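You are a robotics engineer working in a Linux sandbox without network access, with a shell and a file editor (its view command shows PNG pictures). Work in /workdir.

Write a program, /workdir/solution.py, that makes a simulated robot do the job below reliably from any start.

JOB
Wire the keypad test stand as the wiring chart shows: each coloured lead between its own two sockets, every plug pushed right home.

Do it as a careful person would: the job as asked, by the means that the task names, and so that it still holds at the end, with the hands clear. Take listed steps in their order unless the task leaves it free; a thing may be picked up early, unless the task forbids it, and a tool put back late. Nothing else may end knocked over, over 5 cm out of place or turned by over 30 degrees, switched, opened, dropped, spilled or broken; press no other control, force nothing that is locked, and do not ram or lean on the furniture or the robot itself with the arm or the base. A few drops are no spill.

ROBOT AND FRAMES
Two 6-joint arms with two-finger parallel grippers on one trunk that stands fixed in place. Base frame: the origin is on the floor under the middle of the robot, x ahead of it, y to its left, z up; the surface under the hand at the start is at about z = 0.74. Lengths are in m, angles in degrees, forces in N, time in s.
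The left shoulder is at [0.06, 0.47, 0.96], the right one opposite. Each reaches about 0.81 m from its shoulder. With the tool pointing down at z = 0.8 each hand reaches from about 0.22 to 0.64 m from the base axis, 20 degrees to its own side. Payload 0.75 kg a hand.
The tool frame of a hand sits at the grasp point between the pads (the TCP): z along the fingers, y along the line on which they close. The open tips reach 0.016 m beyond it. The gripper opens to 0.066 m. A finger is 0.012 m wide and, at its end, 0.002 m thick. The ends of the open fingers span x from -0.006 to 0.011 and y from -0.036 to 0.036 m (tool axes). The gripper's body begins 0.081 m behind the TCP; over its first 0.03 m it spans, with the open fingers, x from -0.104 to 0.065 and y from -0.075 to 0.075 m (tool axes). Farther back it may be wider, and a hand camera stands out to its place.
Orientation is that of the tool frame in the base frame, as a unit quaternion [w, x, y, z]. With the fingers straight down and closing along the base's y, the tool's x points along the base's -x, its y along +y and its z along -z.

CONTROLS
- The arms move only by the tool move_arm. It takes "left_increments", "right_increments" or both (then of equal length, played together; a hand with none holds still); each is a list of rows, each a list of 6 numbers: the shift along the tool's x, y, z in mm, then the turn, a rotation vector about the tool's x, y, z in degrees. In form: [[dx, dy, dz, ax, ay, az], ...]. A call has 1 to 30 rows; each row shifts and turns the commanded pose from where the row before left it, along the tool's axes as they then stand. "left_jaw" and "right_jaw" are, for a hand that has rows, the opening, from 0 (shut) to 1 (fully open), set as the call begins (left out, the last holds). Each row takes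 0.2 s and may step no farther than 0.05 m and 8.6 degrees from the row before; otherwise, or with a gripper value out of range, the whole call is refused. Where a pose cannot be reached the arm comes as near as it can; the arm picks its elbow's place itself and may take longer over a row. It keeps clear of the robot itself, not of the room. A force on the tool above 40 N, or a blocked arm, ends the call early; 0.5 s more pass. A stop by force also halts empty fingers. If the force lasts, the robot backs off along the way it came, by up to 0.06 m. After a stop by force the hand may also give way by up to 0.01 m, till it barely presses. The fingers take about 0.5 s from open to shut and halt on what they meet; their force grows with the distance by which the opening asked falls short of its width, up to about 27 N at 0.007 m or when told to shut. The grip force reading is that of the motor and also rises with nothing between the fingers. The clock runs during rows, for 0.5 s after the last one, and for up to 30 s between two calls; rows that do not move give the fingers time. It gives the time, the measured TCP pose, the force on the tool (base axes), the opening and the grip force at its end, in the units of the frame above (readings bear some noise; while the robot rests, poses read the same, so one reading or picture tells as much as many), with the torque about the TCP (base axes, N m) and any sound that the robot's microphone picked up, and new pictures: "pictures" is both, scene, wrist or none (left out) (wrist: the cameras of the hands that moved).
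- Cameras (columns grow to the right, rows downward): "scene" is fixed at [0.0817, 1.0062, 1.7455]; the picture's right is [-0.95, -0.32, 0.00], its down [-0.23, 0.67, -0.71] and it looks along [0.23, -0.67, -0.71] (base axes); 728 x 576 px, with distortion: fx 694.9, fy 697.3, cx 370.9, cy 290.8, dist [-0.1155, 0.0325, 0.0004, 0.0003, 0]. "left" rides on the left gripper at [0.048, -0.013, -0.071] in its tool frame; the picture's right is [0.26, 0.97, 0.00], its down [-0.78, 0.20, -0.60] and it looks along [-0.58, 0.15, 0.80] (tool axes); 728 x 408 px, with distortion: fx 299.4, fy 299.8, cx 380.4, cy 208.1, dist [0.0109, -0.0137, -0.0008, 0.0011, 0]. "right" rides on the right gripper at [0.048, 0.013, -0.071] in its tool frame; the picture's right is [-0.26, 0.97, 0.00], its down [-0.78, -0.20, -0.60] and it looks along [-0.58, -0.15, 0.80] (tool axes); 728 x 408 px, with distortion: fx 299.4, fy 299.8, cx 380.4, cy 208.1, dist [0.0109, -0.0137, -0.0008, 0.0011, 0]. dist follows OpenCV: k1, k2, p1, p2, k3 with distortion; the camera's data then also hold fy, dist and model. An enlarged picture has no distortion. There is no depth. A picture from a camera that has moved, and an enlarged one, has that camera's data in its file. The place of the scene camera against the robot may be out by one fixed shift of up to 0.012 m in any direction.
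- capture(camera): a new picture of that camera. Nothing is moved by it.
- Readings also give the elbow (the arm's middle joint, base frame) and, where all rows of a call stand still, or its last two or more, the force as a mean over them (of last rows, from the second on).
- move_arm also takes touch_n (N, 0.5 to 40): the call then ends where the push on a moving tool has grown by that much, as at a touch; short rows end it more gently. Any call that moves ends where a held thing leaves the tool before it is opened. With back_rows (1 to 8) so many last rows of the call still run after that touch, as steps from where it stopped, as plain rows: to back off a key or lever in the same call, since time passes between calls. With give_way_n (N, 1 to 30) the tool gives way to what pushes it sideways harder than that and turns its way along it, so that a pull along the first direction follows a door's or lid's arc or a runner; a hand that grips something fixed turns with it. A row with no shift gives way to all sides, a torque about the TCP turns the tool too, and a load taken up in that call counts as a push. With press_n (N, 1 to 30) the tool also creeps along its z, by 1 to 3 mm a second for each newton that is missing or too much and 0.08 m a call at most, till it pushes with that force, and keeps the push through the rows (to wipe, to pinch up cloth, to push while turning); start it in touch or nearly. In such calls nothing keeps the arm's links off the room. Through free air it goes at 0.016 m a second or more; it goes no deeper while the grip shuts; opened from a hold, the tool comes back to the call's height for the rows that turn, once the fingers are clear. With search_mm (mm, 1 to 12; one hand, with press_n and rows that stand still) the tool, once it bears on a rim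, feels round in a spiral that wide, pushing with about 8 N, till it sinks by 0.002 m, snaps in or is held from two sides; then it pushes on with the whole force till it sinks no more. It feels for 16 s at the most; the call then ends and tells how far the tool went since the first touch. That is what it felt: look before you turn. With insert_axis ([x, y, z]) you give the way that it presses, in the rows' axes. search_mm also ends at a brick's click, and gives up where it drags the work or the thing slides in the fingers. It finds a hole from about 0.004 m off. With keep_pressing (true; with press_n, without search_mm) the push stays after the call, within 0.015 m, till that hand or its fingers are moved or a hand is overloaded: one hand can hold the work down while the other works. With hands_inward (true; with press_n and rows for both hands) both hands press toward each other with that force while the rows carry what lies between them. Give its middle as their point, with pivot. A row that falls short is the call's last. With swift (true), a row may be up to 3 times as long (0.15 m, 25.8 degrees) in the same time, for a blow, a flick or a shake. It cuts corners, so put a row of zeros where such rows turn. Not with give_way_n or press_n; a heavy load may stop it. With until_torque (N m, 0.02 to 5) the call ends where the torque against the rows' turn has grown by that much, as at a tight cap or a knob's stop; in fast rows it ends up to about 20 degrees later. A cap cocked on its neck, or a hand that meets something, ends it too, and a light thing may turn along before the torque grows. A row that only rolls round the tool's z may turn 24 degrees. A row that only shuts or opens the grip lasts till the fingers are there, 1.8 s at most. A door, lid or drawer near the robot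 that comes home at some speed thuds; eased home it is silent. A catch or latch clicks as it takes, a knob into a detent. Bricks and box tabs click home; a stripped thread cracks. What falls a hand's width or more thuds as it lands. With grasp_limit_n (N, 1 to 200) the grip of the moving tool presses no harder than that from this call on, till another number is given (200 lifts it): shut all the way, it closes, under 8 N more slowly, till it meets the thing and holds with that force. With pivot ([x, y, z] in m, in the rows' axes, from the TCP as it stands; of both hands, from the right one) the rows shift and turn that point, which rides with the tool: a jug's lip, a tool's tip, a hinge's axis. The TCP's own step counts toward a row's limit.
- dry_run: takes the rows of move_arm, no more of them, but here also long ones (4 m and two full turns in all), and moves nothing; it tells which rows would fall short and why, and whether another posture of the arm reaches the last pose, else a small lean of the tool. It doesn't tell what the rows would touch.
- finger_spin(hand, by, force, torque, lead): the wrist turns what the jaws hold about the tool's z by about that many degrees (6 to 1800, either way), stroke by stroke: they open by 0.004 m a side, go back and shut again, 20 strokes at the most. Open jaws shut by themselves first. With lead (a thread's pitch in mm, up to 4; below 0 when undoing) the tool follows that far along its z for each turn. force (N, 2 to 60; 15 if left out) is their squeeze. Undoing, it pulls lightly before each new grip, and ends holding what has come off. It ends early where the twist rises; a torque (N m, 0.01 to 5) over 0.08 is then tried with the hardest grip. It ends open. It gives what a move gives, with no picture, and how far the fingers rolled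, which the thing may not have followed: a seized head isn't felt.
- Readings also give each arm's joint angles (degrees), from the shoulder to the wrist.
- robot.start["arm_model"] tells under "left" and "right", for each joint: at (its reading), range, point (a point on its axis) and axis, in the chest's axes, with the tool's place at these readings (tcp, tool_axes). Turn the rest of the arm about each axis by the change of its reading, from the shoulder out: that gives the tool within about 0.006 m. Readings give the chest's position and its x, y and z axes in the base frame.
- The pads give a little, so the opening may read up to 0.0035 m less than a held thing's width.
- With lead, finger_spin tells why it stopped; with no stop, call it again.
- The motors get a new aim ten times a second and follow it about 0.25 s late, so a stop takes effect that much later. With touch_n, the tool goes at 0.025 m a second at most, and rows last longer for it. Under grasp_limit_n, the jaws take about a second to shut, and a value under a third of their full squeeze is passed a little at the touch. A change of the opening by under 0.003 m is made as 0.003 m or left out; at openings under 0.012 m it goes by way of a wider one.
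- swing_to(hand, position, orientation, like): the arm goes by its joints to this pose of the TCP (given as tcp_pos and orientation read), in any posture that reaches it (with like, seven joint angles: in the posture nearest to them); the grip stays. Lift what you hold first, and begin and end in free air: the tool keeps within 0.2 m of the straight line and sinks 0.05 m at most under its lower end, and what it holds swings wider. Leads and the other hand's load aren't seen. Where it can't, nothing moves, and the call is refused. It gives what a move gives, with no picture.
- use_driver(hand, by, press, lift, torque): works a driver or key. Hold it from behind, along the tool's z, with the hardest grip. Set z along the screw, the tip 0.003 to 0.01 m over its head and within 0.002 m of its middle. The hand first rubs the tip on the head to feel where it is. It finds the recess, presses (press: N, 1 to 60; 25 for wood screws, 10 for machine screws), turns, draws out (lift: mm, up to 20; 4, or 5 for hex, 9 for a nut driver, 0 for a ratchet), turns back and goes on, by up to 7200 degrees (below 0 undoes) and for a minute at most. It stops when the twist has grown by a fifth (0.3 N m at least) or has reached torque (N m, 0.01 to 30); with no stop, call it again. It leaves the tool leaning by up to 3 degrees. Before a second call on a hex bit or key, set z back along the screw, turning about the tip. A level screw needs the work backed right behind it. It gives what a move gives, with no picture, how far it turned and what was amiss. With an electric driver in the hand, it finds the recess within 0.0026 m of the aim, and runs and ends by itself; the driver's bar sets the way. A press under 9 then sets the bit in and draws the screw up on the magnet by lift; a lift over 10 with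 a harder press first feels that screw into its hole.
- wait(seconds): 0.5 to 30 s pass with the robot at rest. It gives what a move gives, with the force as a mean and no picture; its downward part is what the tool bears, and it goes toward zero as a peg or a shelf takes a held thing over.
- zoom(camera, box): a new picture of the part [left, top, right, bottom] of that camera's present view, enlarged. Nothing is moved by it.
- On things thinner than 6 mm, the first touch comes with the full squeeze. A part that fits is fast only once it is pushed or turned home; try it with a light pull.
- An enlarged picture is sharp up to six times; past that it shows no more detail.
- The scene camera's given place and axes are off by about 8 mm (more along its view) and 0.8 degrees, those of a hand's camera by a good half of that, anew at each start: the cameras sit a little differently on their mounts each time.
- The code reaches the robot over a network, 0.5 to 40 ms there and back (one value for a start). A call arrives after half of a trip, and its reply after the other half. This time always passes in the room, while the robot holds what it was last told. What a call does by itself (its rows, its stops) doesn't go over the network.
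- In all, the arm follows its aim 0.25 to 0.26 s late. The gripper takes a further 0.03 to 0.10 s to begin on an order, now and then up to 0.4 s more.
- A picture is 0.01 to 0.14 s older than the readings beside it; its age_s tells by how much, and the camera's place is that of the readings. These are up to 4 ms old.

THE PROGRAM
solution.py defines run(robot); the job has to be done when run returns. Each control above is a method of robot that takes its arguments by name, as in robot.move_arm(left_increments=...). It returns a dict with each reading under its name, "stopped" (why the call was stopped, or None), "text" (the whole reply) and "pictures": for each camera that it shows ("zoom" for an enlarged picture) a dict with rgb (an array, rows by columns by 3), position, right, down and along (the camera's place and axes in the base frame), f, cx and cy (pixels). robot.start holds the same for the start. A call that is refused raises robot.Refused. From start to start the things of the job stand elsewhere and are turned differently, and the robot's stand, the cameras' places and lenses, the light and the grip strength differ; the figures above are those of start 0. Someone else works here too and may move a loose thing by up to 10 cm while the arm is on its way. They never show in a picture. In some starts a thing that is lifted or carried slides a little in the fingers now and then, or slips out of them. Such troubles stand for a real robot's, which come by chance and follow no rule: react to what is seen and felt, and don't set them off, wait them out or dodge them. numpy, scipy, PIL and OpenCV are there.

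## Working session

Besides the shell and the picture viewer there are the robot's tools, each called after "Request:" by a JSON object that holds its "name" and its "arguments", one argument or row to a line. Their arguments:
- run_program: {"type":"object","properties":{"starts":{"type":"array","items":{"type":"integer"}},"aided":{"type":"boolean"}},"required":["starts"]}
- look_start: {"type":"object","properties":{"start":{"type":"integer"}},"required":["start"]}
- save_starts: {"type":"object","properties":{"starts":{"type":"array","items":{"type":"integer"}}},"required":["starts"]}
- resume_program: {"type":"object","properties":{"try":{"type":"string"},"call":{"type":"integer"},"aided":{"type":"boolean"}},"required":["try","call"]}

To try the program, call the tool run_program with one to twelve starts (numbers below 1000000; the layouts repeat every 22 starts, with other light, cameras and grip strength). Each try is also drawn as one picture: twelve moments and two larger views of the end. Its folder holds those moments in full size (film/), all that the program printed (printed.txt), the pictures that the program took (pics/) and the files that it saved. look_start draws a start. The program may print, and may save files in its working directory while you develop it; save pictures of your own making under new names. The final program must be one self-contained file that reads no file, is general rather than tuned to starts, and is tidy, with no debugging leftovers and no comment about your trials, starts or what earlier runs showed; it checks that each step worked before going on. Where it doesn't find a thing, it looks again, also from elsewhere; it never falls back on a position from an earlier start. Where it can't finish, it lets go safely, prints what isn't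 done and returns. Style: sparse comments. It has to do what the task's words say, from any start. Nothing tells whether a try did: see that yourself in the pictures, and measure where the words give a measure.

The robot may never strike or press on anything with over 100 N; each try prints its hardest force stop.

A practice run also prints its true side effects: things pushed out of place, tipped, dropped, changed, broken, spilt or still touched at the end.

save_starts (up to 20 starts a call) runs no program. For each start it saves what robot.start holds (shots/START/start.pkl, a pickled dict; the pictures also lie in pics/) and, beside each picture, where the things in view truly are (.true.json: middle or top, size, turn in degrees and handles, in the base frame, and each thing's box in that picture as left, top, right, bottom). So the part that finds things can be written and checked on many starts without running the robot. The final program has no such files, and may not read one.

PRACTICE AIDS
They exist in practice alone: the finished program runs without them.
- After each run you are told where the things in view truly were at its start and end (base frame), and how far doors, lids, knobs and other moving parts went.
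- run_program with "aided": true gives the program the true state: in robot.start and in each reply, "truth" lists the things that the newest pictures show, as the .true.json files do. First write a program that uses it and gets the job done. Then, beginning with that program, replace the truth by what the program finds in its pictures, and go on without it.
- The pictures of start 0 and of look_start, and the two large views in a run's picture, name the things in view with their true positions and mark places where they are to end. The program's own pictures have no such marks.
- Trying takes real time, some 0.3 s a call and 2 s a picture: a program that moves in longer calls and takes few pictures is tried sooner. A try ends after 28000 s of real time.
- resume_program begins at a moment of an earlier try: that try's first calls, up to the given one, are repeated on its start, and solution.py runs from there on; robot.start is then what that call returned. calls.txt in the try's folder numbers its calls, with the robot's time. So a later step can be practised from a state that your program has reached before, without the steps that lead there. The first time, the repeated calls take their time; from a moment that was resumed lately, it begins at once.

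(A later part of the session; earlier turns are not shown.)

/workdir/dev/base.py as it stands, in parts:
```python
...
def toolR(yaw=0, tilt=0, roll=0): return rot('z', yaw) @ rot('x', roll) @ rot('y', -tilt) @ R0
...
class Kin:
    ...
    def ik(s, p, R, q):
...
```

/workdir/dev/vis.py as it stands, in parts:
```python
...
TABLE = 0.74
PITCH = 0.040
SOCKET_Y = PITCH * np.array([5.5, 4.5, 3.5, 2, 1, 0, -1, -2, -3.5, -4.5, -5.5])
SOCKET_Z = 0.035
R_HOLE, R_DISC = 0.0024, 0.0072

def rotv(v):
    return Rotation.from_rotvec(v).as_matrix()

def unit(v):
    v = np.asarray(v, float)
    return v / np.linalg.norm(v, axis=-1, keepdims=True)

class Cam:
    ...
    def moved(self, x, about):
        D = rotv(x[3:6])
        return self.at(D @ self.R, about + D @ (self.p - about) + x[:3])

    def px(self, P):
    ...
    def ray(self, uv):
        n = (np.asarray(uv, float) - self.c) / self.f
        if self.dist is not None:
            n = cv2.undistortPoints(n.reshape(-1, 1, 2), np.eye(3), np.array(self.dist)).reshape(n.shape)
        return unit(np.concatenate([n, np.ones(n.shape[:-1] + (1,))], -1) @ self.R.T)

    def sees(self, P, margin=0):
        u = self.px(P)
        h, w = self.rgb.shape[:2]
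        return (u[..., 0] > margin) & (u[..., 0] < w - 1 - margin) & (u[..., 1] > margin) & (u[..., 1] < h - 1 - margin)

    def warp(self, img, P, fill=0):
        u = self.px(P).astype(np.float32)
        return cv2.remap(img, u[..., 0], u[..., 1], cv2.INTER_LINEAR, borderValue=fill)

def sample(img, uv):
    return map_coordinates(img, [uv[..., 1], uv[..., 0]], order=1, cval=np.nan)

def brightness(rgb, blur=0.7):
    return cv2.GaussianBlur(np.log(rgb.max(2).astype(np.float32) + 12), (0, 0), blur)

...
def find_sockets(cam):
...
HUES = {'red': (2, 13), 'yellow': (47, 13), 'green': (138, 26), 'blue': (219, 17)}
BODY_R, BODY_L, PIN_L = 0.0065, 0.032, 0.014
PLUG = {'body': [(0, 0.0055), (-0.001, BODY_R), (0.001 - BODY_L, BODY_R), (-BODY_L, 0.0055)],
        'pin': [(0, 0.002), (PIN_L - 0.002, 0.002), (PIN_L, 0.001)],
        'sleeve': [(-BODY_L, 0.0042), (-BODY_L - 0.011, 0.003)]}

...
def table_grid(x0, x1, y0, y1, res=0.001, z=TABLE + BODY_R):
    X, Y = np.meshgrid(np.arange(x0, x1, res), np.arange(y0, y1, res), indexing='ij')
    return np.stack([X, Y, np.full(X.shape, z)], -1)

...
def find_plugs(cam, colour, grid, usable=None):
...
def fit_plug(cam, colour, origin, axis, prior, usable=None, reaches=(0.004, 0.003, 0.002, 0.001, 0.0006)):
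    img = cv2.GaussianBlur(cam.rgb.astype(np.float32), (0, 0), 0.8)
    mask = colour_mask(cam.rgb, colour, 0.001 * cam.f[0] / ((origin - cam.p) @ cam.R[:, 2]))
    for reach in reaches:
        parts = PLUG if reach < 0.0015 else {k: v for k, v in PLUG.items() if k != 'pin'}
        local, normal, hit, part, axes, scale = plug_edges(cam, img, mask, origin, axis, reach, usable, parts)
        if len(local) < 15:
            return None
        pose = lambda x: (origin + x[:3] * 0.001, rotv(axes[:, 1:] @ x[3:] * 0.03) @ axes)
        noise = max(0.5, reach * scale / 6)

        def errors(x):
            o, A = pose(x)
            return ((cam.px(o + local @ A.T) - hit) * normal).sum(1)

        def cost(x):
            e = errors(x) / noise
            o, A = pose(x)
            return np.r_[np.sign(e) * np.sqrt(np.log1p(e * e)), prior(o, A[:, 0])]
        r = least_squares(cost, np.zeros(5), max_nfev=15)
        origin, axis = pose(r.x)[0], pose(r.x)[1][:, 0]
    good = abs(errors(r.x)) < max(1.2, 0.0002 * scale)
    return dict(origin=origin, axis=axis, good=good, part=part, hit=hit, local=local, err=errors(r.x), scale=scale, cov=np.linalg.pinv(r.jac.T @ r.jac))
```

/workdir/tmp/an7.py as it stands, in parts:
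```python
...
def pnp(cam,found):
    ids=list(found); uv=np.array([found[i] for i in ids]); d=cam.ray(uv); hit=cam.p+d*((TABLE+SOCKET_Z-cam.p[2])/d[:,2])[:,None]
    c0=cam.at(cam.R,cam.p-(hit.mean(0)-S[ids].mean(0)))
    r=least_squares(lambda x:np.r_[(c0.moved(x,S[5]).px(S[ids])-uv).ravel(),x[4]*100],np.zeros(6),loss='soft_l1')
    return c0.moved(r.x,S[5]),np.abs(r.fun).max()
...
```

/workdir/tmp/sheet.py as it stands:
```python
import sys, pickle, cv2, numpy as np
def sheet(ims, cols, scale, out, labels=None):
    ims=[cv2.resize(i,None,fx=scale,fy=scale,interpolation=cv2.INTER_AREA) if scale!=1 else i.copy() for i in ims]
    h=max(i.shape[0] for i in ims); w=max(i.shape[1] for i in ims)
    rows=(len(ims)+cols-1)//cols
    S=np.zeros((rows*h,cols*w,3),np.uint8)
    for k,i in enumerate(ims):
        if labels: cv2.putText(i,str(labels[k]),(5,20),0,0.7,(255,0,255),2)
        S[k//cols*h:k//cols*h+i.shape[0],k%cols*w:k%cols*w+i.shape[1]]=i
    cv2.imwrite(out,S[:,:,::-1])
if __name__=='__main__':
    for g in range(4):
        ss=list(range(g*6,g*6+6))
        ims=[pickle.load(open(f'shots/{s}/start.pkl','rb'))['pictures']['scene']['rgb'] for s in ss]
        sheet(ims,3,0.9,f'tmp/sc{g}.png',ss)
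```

View /workdir/tmp/a.png

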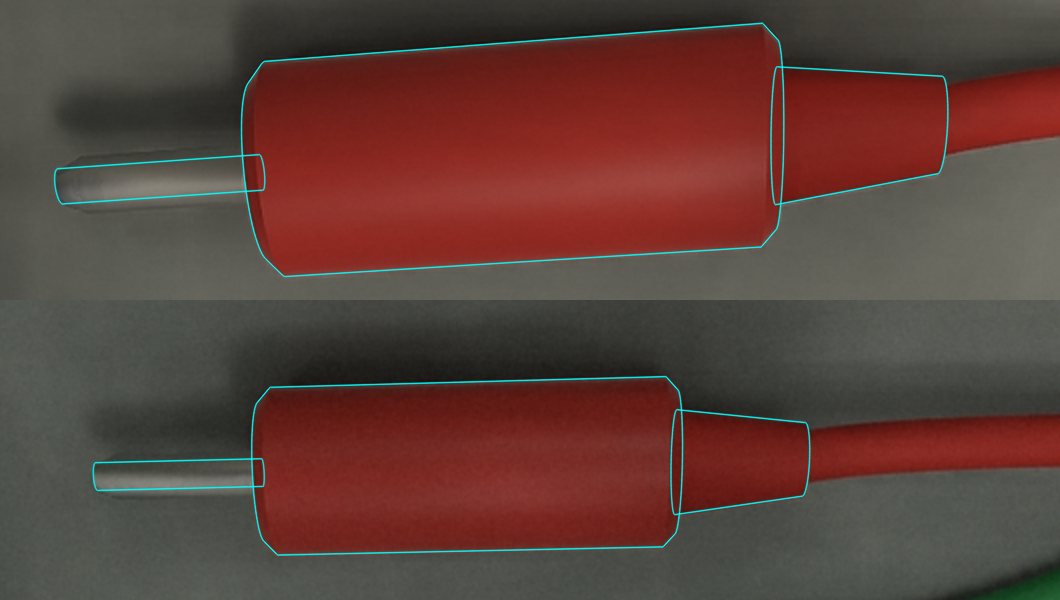

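```bash
cd /workdir; python3 - <<'E'
import re
s=open('dev/vis.py').read()
s=s.replace("BODY_R, BODY_L, PIN_L = 0.0065, 0.032, 0.014","BODY_R, BODY_L, PIN_L = 0.0065, 0.0331, 0.0136")
s=s.replace("[(0, 0.0055), (-0.001, BODY_R), (0.001 - BODY_L, BODY_R), (-BODY_L, 0.0055)]","[(0, 0.00545), (-0.001, BODY_R), (0.001 - BODY_L, BODY_R), (-BODY_L, 0.00545)]")
s=s.replace("[(0, 0.002), (PIN_L - 0.002, 0.002), (PIN_L, 0.001)]","[(0, 0.0018), (PIN_L - 0.0017, 0.0018), (PIN_L, 0.001)]")
s=s.replace("[(-BODY_L, 0.0042), (-BODY_L - 0.011, 0.003)]","[(-BODY_L, 0.004), (-BODY_L - 0.01, 0.0028)]")
s=s.replace("SOCKET_Y = PITCH * np.array([5.5, 4.5, 3.5, 2, 1, 0, -1, -2, -3.5, -4.5, -5.5])","SOCKET_Y = PITCH * np.array([5.525, 4.525, 3.525, 2, 1, 0, -1, -2, -3.525, -4.525, -5.525])")
s=s.replace("R_HOLE, R_DISC = 0.0024, 0.0072","R_HOLE, R_DISC = 0.00248, 0.00756")
s=s.replace("parts = PLUG if reach < 0.0015 else {k: v for k, v in PLUG.items() if k != 'pin'}","parts = {k: v for k, v in PLUG.items() if k != 'pin'}")
open('dev/vis.py','w').write(s)
E
cat > tmp/an11.py <<'E'
import sys,json; sys.path.insert(0,'dev'); sys.path.insert(0,'tmp')
from base import *
from vis import *
from an7 import S,pnp
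import re
V=[]
for s in (0,7,14,16):
    log=pickle.load(open(f'runs/005_start{s}/log.pkl','rb')); st=pickle.load(open(f'shots/{s}/start.pkl','rb'))
    T={}
    for c in ('scene','left','right'):
        for t in json.load(open(f'shots/{s}/pics/000_{c}.true.json'))['things']:
            if 'plug' in t['name']: T[tuple(t['centre'])]=t
    for tag,r in [('0',st)]+log:
        if tag in '0ABCD':
            for h in ('left','right'):
                cam=Cam(r['pictures'][h]); P=[];U=[]
                for col in ('red','green','yellow','blue','black'):
                    for sc,p,a in find_plugs(cam,col,table_grid(.25,.62,-.4,.6)):
                        c=[t for t in T.values() if t['name'].startswith(col) and np.linalg.norm(t['centre']-p)<.04]
                        if not c or sc<.95: continue
                        t=c[0]; y=np.radians(t['yaw']+90); ax=np.array([np.cos(y),np.sin(y),0])
                        if a@ax<.9 or not cam.sees(p-a*.025,3): continue
                        R=fit_plug(cam,col,p+a*.0165,a,lambda o,a:[(o[2]-.7465)/.003,a[2]/.03],reaches=(.003,.002,.001))
                        if R is None or R['good'].sum()<35 or R['good'].mean()<.85: continue
                        P.append(np.r_[t['centre'][:2],.7465]-ax*.0016); U.append(cam.px(R['origin']-R['axis']*.0165))
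                f=find_sockets(cam) if tag in 'ABCD' else {}
                if len(f)>=3:
                    c,e=pnp(cam,f)
                    if e>1.2 or np.linalg.norm((cam.p-c.p-[.48,.07,.75])/[.05,.07,.03])>1: f={}
                else: f={}
                V.append((s,tag,h,cam,np.array(P).reshape(-1,3),np.array(U).reshape(-1,2),f,r))
pickle.dump(V,open('tmp/V.pkl','wb'))
E
cat > tmp/an12.py <<'E'
import sys,json; sys.path.insert(0,'dev'); sys.path.insert(0,'tmp')
from base import *
from vis import *
from an7 import S
V=[v for v in pickle.load(open('tmp/V.pkl','rb')) if len(v[4])>=4 or (len(v[6])>=4 and len(v[4])>=1)]
ss=[0,7,14,16]
x=np.r_[1,.035,[.49,.08,0]*4,np.zeros(6*len(V))]
def f(x):
    out=[]
    for i,(s,tag,h,cam,P,U,fs,r) in enumerate(V):
        d=x[14+6*i:20+6*i]; c=cam.moved(d,cam.p); k=2+3*ss.index(s)
        W=np.stack([0*SOCKET_Y,SOCKET_Y*x[0],0*SOCKET_Y+x[1]+.74],1)@rotv([0,0,x[k+2]]).T+[x[k],x[k+1],0]
        if len(P): out.append((c.px(P)-U).ravel()/.7)
        if fs: out.append((c.px(W[list(fs)])-np.array(list(fs.values()))).ravel()/.4)
        out.append(d/([.02]*3+[.1]*3))
    return np.concatenate(out)
r=least_squares(f,x,loss='soft_l1',x_scale='jac'); x=r.x; sd=np.sqrt(np.diag(np.linalg.inv(r.jac.T@r.jac)))
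print('pitch',x[0]*40,sd[0]*40,'z',x[1],sd[1],'med',np.median(abs(r.fun))); print(x[2:14].reshape(4,3)*[1,1,57.3])
for i in sorted(range(len(V)),key=lambda i:(V[i][0],V[i][2])):
    s,tag,h,cam,P,U,fs,_=V[i]; d=x[14+6*i:20+6*i]
    print(s,h,tag,len(P),len(fs),np.round(d[:3]*1000,1),np.round(np.degrees(d[3:]),1),'sd',np.round(sd[14+6*i:17+6*i].max()*1000,1))
E
python3 tmp/an11.py; python3 tmp/an12.py
```

```text
Traceback (most recent call last):
  File "/workdir/tmp/an12.py", line 17, in <module>
    r=least_squares(f,x,loss='soft_l1',x_scale='jac'); x=r.x; sd=np.sqrt(np.diag(np.linalg.inv(r.jac.T@r.jac)))
                                                                                 ~~~~~~~~~~~~~^^^^^^^^^^^^^^^
numpy.linalg.LinAlgError: Singular matrix
```

```bash
cd /workdir; python3 -c "
import sys,pickle; sys.path.insert(0,'dev')
for v in pickle.load(open('tmp/V.pkl','rb')): print(v[:3],len(v[4]),len(v[6]),end='; ')
"; sed -i 's/np.linalg.inv(r.jac.T@r.jac)/np.linalg.pinv(r.jac.T@r.jac)/' tmp/an12.py; python3 tmp/an12.py
```

```text
(0, '0', 'left') 6 0; (0, '0', 'right') 5 0; (0, 'A', 'left') 3 0; (0, 'A', 'right') 6 0; (0, 'B', 'left') 4 10; (0, 'B', 'right') 3 9; (0, 'C', 'left') 0 9; (0, 'C', 'right') 2 9; (0, 'D', 'left') 1 11; (0, 'D', 'right') 0 10; (7, '0', 'left') 0 0; (7, '0', 'right') 7 0; (7, 'A', 'left') 2 0; (7, 'A', 'right') 6 0; (7, 'B', 'left') 1 5; (7, 'B', 'right') 1 10; (7, 'C', 'left') 0 5; (7, 'C', 'right') 1 0; (7, 'D', 'left') 1 10; (7, 'D', 'right') 0 10; (14, '0', 'left') 7 0; (14, '0', 'right') 7 0; (14, 'A', 'left') 3 0; (14, 'A', 'right') 5 5; (14, 'B', 'left') 0 8; (14, 'B', 'right') 0 10; (14, 'C', 'left') 0 7; (14, 'C', 'right') 0 8; (14, 'D', 'left') 0 0; (14, 'D', 'right') 0 10; (16, '0', 'left') 5 0; (16, '0', 'right') 5 0; (16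, 'A', 'left') 4 0; (16, 'A', 'right') 5 0; (16, 'B', 'left') 0 5; (16, 'B', 'right') 0 9; (16, 'C', 'left') 0 5; (16, 'C', 'right') 0 0; (16, 'D', 'left') 0 11; (16, 'D', 'right') 0 8; pitch 42.078243851098335 0.088217883712335 z 0.03502296215090857 0.0007595549650265104 med 0.23836943739642688
[[    0.5057     0.0843     0.0048]
 [    0.5062     0.0854    -0.0964]
 [    0.4557     0.0357     0.0736]
 [ -409.8975   123.8469 26444.2703]]
0 left 0 6 0 [-8.2  0.5 -0.6] [-1.   0.2 -1.6] sd 15.1
0 left B 4 10 [-3.7  4.4 -0.6] [-0.5  1.2 -0.7] sd 2.7
0 left D 1 11 [-2.3  1.3 -8.6] [-0.1  0.2 -0.7] sd 3.9
0 right 0 5 0 [ 5.   4.3 -7.9] [-1.7 -2.4 -2.7] sd 16.3
0 right A 6 0 [ -3.5   2.2 -11.1] [-2.3 -3.7 -2. ] sd 9.6
0 right B 3 9 [ -4.    3.4 -10.5] [-0.9 -3.7 -1.4] sd 4.3
0 right C 2 9 [-4.1  4.3 -9.6] [ 0.2 -3.5 -0.1] sd 2.9
7 left B 1 5 [17.1  2.1 -8.3] [ 2.1 -1.4  0.3] sd 10.9
7 left D 1 10 [17.6  0.4 -5.8] [ 1.3 -1.9  0.1] sd 11.8
7 right 0 7 0 [-6.5  3.6  1.3] [ 0.1 -2.2 -2.4] sd 11.0
7 right A 6 0 [8.2 1.2 4.6] [-0.3  0.1 -2.1] sd 10.5
7 right B 1 10 [-6.5  1.3  0.3] [ 1.  -2.2 -1.7] sd 11.2
14 left 0 7 0 [6.5 3.7 4.1] [ 1.1  1.2 -2.8] sd 16.5
14 right 0 7 0 [-2.8 -5.5  1.1] [2.3 1.7 3.2] sd 10.3
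14 right A 5 5 [ 0.4 -6.6  1.6] [2.8 2.  3.1] sd 4.5
16 left 0 5 0 [ 1.3  7.  -1.8] [ 3.6 -1.3 -5.7] sd 17.3
16 left A 4 0 [-1.9  6.8  3.4] [ 3.7 -1.1 -6.6] sd 8.0
16 right 0 5 0 [ 3.9 -1.7  0.2] [-1.7 -1.5 -5.8] sd 16.8
16 right A 5 0 [ 1.8  0.7 -0.7] [-2.9 -1.4 -5.4] sd 15.9/workdir/tmp/an12.py:17: RuntimeWarning: invalid value encountered in sqrt
  r=least_squares(f,x,loss='soft_l1',x_scale='jac'); x=r.x; sd=np.sqrt(np.diag(np.linalg.pinv(r.jac.T@r.jac)))
```

```bash
cd /workdir; python3 - <<'E'
s=open('dev/vis.py').read()
s=s.replace("PITCH = 0.040","PITCH = 0.042").replace("R_HOLE, R_DISC = 0.00248, 0.00756","R_HOLE, R_DISC = 0.0026, 0.00794")
s=s.replace("SOCKET_Y = PITCH * np.array([5.525, 4.525, 3.525, 2, 1, 0, -1, -2, -3.525, -4.525, -5.525])","SOCKET_Y = np.array([0.232, 0.190, 0.148, 0.084, 0.042, 0, -0.042, -0.084, -0.148, -0.190, -0.232])")
open('dev/vis.py','w').write(s)
E
cat > tmp/an13.py <<'E'
import sys,json; sys.path.insert(0,'dev'); sys.path.insert(0,'tmp')
from base import *
from vis import *
from sheet import sheet
ims=[]
for s,org in ((0,(.506,.085)),(28,(.506,.085)),(15,(.556,.135))):
    st=pickle.load(open(f'shots/{s}/start.pkl','rb')); cam=Cam(st['pictures']['scene'])
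    g=table_grid(org[0]-.4,org[0]+.4,org[1]-.75,org[1]+.6,.002,z=.74); im=cam.warp(cam.rgb,g)
    for i in range(0,400,50): cv2.line(im,(0,i),(675,i),(255,0,255) if i==200 else (0,200,255),1)
    for j in range(25,675,50): cv2.line(im,(j,0),(j,400),(255,0,255) if j==375 else (0,200,255),1)
    ims.append(im[::-1,::-1].copy())
sheet(ims[:2],2,1,'tmp/a.png')
st=pickle.load(open('shots/0/start.pkl','rb')); K=Kin(st,'left')
for P in ([.535,.0,.785],[.535,.05,.785],[.535,-.015,.785],[.485,0,.785],[.485,-.05,.785],[.435,0,.785],[.535,.135,.785],[.535,.37,.785]):
    print(P,end=' ')
    for tilt in (15,20,25,30):
        for roll in range(0,-45,-5):
            q,e=K.ik(np.array(P),toolR(0,tilt,roll),K.q0)
            if e<1e-4 and q[1]<np.radians(62) and q[2]>np.radians(32): print(f't{tilt} r{roll}',np.round(np.degrees(q[1:3])),end='; '); break
    print()
E
python3 tmp/an13.py
```

```text
[0.535, 0.0, 0.785] t15 r-25 [60. 48.]; t20 r-20 [60. 48.]; t25 r-15 [61. 47.]; t30 r-15 [59. 52.]; 
[0.535, 0.05, 0.785] t15 r-10 [59. 49.]; t20 r-5 [59. 49.]; t25 r0 [60. 49.]; t30 r0 [58. 55.]; 
[0.535, -0.015, 0.785] t15 r-30 [61. 48.]; t20 r-25 [61. 48.]; t25 r-20 [61. 47.]; t30 r-20 [60. 52.]; 
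[0.485, 0, 0.785] t15 r-10 [59. 48.]; t20 r-5 [60. 47.]; t25 r0 [62. 45.]; t30 r0 [60. 50.]; 
[0.485, -0.05, 0.785] t15 r-25 [61. 47.]; t20 r-20 [62. 46.]; t25 r-20 [60. 50.]; t30 r-15 [62. 47.]; 
[0.435, 0, 0.785] t15 r0 [58. 50.]; t20 r0 [56. 55.]; t25 r0 [54. 60.]; t30 r0 [53. 63.]; 
[0.535, 0.135, 0.785] t15 r0 [50. 65.]; t20 r0 [48. 70.]; t25 r0 [47. 75.]; t30 r0 [45. 79.]; 
[0.535, 0.37, 0.785] t15 r0 [33. 99.]; t20 r0 [ 31. 104.]; t25 r0 [ 30. 108.]; t30 r0 [ 30. 112.]; 
```

View /workdir/tmp/a.png

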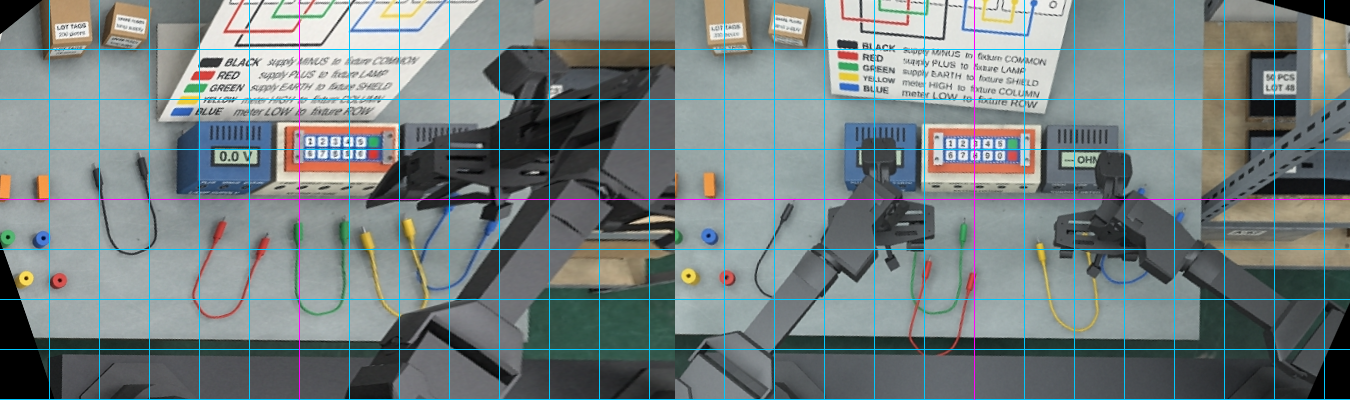

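```bash
cd /workdir; cat > tmp/an14.py <<'E'
import sys,json; sys.path.insert(0,'dev'); sys.path.insert(0,'tmp')
from base import *
from vis import *
def cam(s): return Cam(pickle.load(open(f'shots/{s}/start.pkl','rb'))['pictures']['scene'])
L=[]
for s,uv,org in ((0,(390,100),(.506,.085)),(7,((1258-655)/.9,100/.9),(.506,.085)),(8,((1713-1310)/.9,150/.9),(.456,.035)),(9,(351/.9,(650-518)/.9),(.506,.085)),(13,((1083-655)/.9,170/.9),(.456,.135)),(12,(438/.9,170/.9),(.506,.035))):
    c=cam(s); d=c.ray(np.array(uv,float))[:2]; n=unit([-d[1],d[0]]); L.append(np.r_[n,n@(c.p[:2]-org)])
L=np.array(L); x=np.linalg.lstsq(L[:,:2],L[:,2],rcond=None)[0]; print('post rel stand',x,L[:,:2]@x-L[:,2])
from an7 import S
zp=pickle.load(open('tmp/zposes.pkl','rb')); log=pickle.load(open('runs/005_start7/log.pkl','rb'))
pic=[r for t,r in log if t=='C'][0]['pictures']['left']; R,p=zp[(7,'left')]; p=(p-[0,0,.035])*1.05+[0,0,.035]; c=Cam(pic,R,p)
for nm,uv in (('supply bottom L',(576,110)),('supply bottom R',(388,97)),('supply top L',(596,181)),('supply top R',(384,170)),('fix bottom L',(373,96)),('fix top L',(374,170))):
    d=c.ray(np.array(uv,float)); print(nm,c.p+d*(-c.p[0]/d[0]))
E
python3 tmp/an14.py
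```

```text
post rel stand [ 0.0038 -0.4813] [ 0.0011 -0.0006 -0.0095  0.0037  0.0003  0.0041]
supply bottom L [0.     0.0186 0.0022]
supply bottom R [ 0.     -0.1097  0.0019]
supply top L [0.     0.0237 0.056 ]
supply top R [ 0.     -0.1061  0.0609]
fix bottom L [ 0.     -0.1205  0.0019]
fix top L [ 0.     -0.1125  0.0615]
```

```bash
cd /workdir; cat > dev/arm.py <<'E'

JOINTS = [0, 1, 3, 4, 5, 6]
STILL = [[0.0] * 6]
TIP_X, TIP_Z = 0.0025, 0.016

def turn(axis, deg):
    return Rotation.from_euler(axis, deg, degrees=True).as_matrix()

def rotation_vector(R):
    return Rotation.from_matrix(R).as_rotvec()

def tool_axes(yaw=0, tilt=0, roll=0):
    return turn('z', yaw) @ turn('x', roll) @ turn('y', -tilt) @ np.diag([-1., 1, -1])

def finger_corners(opening, side, up=0.03):
    k = up / 0.03
    c = np.array([[0.0075, 0, 0], [0.0075, 0.0016, 0], [-0.0025, 0, 0], [-0.0025, 0.0016, 0],
                  [0.0075 + 0.0059 * k, 0.0016 + 0.0136 * k, -up], [-0.0025 - 0.0103 * k, 0.0028 * k, -up],
                  [-0.0025 - 0.0103 * k, 0.0016 + 0.0136 * k, -up], [0.0075 + 0.0059 * k, 0.0028 * k, -up]])
    return (c + [0, opening / 2, TIP_Z]) * [1, side, 1]

class Arm:
    def __init__(self, robot, name):
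        self.robot, self.name = robot, name
        self.side = 1 if name == 'left' else -1
        m, chest = robot.start['arm_model'][name], np.array(robot.start['chest position'])
        self.q0, self.limits = np.radians(m['at'])[JOINTS], np.radians(m['range'])[JOINTS]
        self.points, self.axes = np.array(m['point'])[JOINTS] + chest, unit(np.array(m['axis'])[JOINTS])
        self.p0, self.R0 = np.array(m['tcp']) + chest, Rotation.from_matrix(np.array(m['tool_axes']).T).as_matrix()
        self.offset = np.zeros(6)
        self.lag = np.radians([[-0.3, -1.0, -0.4, -0.2, -0.2, -0.2], [0.3, 0.2, 0.6, 0.2, 0.2, 0.2]])
        self.read(robot.start)
        self.aim = self.q.copy()
        cam, (p, R, _) = Cam(robot.start['pictures'][name]), self.fk(self.q)
        self.mount_R, self.mount_p = Rotation.from_matrix(R.T @ cam.R).as_matrix(), R.T @ (cam.p - p)
        self.lens = robot.start['pictures'][name]

    def fk(self, q):
        R, t, axes, points = np.eye(3), np.zeros(3), [], []
        for a, p, Rj in zip(self.axes, self.points, rotv(self.axes * (q - self.q0)[:, None])):
            axes.append(R @ a)
            points.append(R @ p + t)
            t, R = t + R @ (p - Rj @ p), R @ Rj
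        tcp = R @ self.p0 + t
        return tcp, R @ self.R0, np.vstack([np.cross(axes, tcp - np.array(points)).T, np.transpose(axes)])

    def ik(self, p, R, q):
        weight = np.array([1, 1, 1, 0.2, 0.2, 0.2])
        for _ in range(40):
            at, axes, J = self.fk(q)
            e = np.r_[p - at, rotation_vector(R @ axes.T)] * weight
            if abs(e).max() < 2e-6:
                break
            J = J * weight[:, None]
            d = np.linalg.solve(J.T @ J + 1e-5 * np.eye(6), J.T @ e)
            q = np.clip(q + d * min(1, 0.4 / abs(d).max()), *self.limits.T)
        return q, np.linalg.norm(e)

    def read(self, reply):
        self.reply = reply
        w, x, y, z = reply[self.name + '_orientation']
        self.q = self.ik(np.array(reply[self.name + '_tcp_pos']), Rotation.from_quat([x, y, z, w]).as_matrix(),
                         np.radians(reply[self.name + '_joint angles'])[JOINTS])[0]
        self.opening, self.force = reply[self.name + '_opening'], np.array(reply[self.name + '_contact_force'])

    def pose(self, q=None):
        return self.fk((self.q if q is None else q) + self.offset)[:2]

    def joints(self, p, R, near=None):
        return self.ik(p, R, (self.q if near is None else near) + self.offset)[0] - self.offset

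    def camera(self, pic=None, q=None):
        p, R = self.pose(q)
        return Cam(pic or self.lens, R @ self.mount_R, p + R @ self.mount_p)

    def in_hand(self, pic):
        return Cam(pic, self.mount_R, self.mount_p)

    def unhidden(self, pic, grow=2):
        free = np.ones(pic['rgb'].shape[:2], np.uint8)
        for side in (1, -1):
            uv = self.in_hand(pic).px(finger_corners(self.opening, side, 0.06))
            cv2.fillConvexPoly(free, cv2.convexHull(np.clip(uv, -9000, 9000).round().astype(np.int32)), 0)
        return cv2.erode(free, np.ones((2 * grow + 1,) * 2, np.uint8)).astype(np.float32)

    def rows(self, goals, step):
        out = []
        for goal in goals:
            (p, R, _), (p1, R1, _) = self.fk(self.aim), self.fk(goal)
            w = rotation_vector(R.T @ R1)
            n = int(max(1, np.ceil(np.linalg.norm(p1 - p) / step), np.ceil(np.linalg.norm(w) / 0.14)))
            out += [np.r_[(R @ rotv(w * i / n)).T @ (p1 - p) * 1000 / n, np.degrees(w) / n].tolist() for i in range(n)]
            self.aim = goal
        return out

    def send(self, rows, jaw=None, look=False, **options):
        for i in range(0, len(rows), 30):
            args = {self.name + '_increments': rows[i:i + 30], **options}
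            if jaw is not None:
                args[self.name + '_jaw'] = float(np.clip(jaw / 0.066, 0, 1))
            if look and i + 30 >= len(rows):
                args['pictures'] = 'wrist'
            self.read(self.robot.move_arm(**args))
            if self.reply['stopped']:
                say('stopped', self.reply['stopped'])
                self.aim = self.q.copy()
                break
        return self.reply.get('pictures', {}).get(self.name)

    def move(self, *poses, step=0.035, **options):
        goals, before = [], self.q
        for p, R in poses:
            before = goals[-1] if goals else self.q
            goals.append(self.joints(p, R, before))
        return self.move_joints(goals, step, before, **options)

    def move_joints(self, goals, step, before, **options):
        way = goals[-1] - before
        lead = self.lag.mean(0) + np.clip(way / 0.001, -1, 1) * (self.lag[1] - self.lag[0]) / 2
        start, last_aim = self.q, self.aim
        pic = self.send(self.rows([g + self.lag.mean(0) for g in goals[:-1]] + [goals[-1] + lead], step), **options)
        moved = self.q - start
        say(self.name, 't %.1f' % self.reply['t'], 'way', np.round(np.degrees(way), 2), 'err', np.round(np.degrees(self.q - goals[-1]), 2), 'lag', np.round(np.degrees(self.aim - self.q), 2),
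            'mm', np.round((self.fk(self.q)[0] - self.fk(goals[-1])[0]) * 1000, 1), 'F', self.force, 'open', self.opening)
        return pic

    def zoom(self, centre, width):
        width = float(np.clip(width, 122, 720))
        size = np.array([width, width * 408 / 728])
        corner = np.clip(centre - size / 2, 0, [728, 408] - size)
        return self.robot.zoom(camera=self.name, box=[int(round(v)) for v in (*corner, *(corner + size))])['pictures']['zoom']

    def finger_edges(self, cam):
        uv, normal = [], []
        for side in (1, -1):
            c = finger_corners(self.opening, side, 0.024)
            for a, b, n in ((4, 1, 24), (1, 0, 2), (0, 2, 12), (2, 5, 18)):
                u = cam.px(c[a] + (c[b] - c[a]) * np.linspace(0.1, 0.9, n)[:, None])
                uv.append(u)
                normal.append(np.tile(side * unit(u[-1] - u[0])[::-1] * [-1, 1], (n, 1)))
        return np.vstack(uv), np.vstack(normal)

    def calibrate_mount(self, pic):
        cam, g = self.in_hand(pic), brightness(pic['rgb'])
        uv, normal = self.finger_edges(cam)
        dark = cv2.GaussianBlur(cv2.morphologyEx(g, cv2.MORPH_CLOSE, np.ones((7, 7), np.uint8)), (0, 0), 2)

        def contrast(shift):
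            u = self.finger_edges(cam.at(cam.R, cam.p + shift))[0]
            return np.nan_to_num(np.minimum(sample(dark, u + 7 * normal) - sample(dark, u - 7 * normal), 0.8)).mean()
        steps = np.arange(-5, 6) * 0.003
        shift = max((cam.R @ [a, b, c] for a in np.arange(-8, 9) * 0.0017 for b in np.arange(-8, 9) * 0.0017 for c in steps[::2] * 1.1), key=contrast)
        x = np.r_[shift, 0, 0, 0]
        for half in (16, 10, 5, 3):
            uv, normal = self.finger_edges(cam.moved(x, cam.p))
            t = np.arange(-half, half + 0.1, 0.25)
            prof = np.exp(sample(g, uv[:, None] + normal[:, None] * t[:, None]))
            rise = np.nan_to_num(prof[:, 4:] - prof[:, :-4])
            hit, ok = uv + normal * t[rise.argmax(1) + 2, None], rise.max(1) > 7

            def errors(x):
                u, n = self.finger_edges(cam.moved(x, cam.p))
                return np.r_[((u - hit) * n).sum(1)[ok], x[3:] * 60]
            r = least_squares(errors, x, loss='cauchy', f_scale=max(0.6, half / 5), x_scale=[0.001] * 3 + [0.01] * 3)
            x = r.x
        say('mount', self.name, x[:3] * 1000, np.degrees(x[3:]), (abs(r.fun) < 1.2).sum(), len(uv))
        if (abs(r.fun) < 1.2).sum() < 0.6 * len(uv):
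            return False
        cam = cam.moved(x, cam.p)
        self.mount_R, self.mount_p = cam.R, cam.p
        return True
E
cat > dev/dbg.py <<'E'

import pickle, time, os, traceback
np.set_printoptions(precision=4, suppress=True, linewidth=220)
def say(*a):
    with open('say.txt', 'a') as f: print(*a, file=f)
class Spy:
    def __init__(s, robot): s.r = robot; s.start = robot.start; s.Refused = robot.Refused; s.n = 0; s.log = []
    def __getattr__(s, name):
        def call(**kw):
            r = getattr(s.r, name)(**kw); s.n += 1
            s.log.append((s.n, name, kw, {k: ({c: {a: b for a, b in p.items() if a != 'rgb'} for c, p in v.items()} if k == 'pictures' else v) for k, v in r.items()}))
            for c, p in r.get('pictures', {}).items(): p['n'] = s.n
            extra = [l for l in r['text'].split('\n') if l and not l.startswith(('left', 'right', 'chest', 't:', 'pictures')) and 'times; it has' not in l]
            if extra: say('  #%d' % s.n, name, extra)
            return r
        return call
    def dump(s): pickle.dump(s.log, open('calls.pkl', 'wb'))
def keep(name, obj):
    os.makedirs('k', exist_ok=True); pickle.dump(obj, open('k/%s.pkl' % name, 'wb'))
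E
cat > tmp/t1.py <<'E'
import sys; sys.path.insert(0,'dev')
exec(open('dev/vis.py').read()+open('dev/arm.py').read()+open('dev/dbg.py').read())
say=print
class R: pass
for s in (7,6):
    log=pickle.load(open(f'runs/006_start{s}/log.pkl','rb')); r0=R(); r0.start=pickle.load(open(f'shots/{s}/start.pkl','rb'))
    for tag,r in log:
        if tag=='J': last=r
        if tag[:1]=='Z':
            a=Arm(r0,tag[1:]); a.read(last); t=time.time(); a.calibrate_mount(r['pictures']['zoom']); print('   ',a.opening,time.time()-t)
E
python3 tmp/t1.py
```

```text
mount left [ -1.542   21.6846 -24.1102] [12.5767  2.6668  4.2811] 49 112
    0.066 0.7042710781097412
mount right [-0.1048 -2.7116 -3.5035] [ 0.1499 -0.0887  0.4331] 105 112
    0.066 0.5630218982696533
mount left [-9.1155  6.1208 10.4698] [-0.2986 -0.3631 -0.5985] 110 112
    0.04 0.5685515403747559
mount right [ 0.0867 -2.8633 -3.7221] [ 0.0537 -0.1454  0.4422] 110 112
    0.04 0.5691225528717041
mount left [-8.6198  5.8578  9.1799] [-0.3262 -0.3525 -0.8057] 108 112
    0.013 0.5687887668609619
mount right [ 0.6557 -2.609  -5.2636] [ 0.0029 -0.1103  0.6504] 113 112
    0.013 0.5821473598480225
mount left [ 9.2571 -4.0427 -5.0335] [-0.3153  0.3088  0.4756] 111 112
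    0.0659 0.6200141906738281
mount right [-6.4448 -3.4048  5.2516] [-0.0687 -0.2318  0.3184] 96 112
    0.0659 0.6185832023620605
mount left [ 9.5376 -4.0485 -6.0158] [-0.2328  0.4292  0.4647] 114 112
    0.0402 0.6230754852294922
mount right [-6.3487 -3.2759  4.3718] [-0.0704 -0.0784  0.3998] 113 112
    0.0402 0.6624288558959961
mount left [ 9.4759 -3.6763 -5.6254] [-0.0924  0.3714  0.5392] 111 112
    0.0129 0.6509130001068115
mount right [-6.4196 -3.3553  4.4977] [-0.1702 -0.0825  0.5213] 113 112
    0.0129 0.6521825790405273
```

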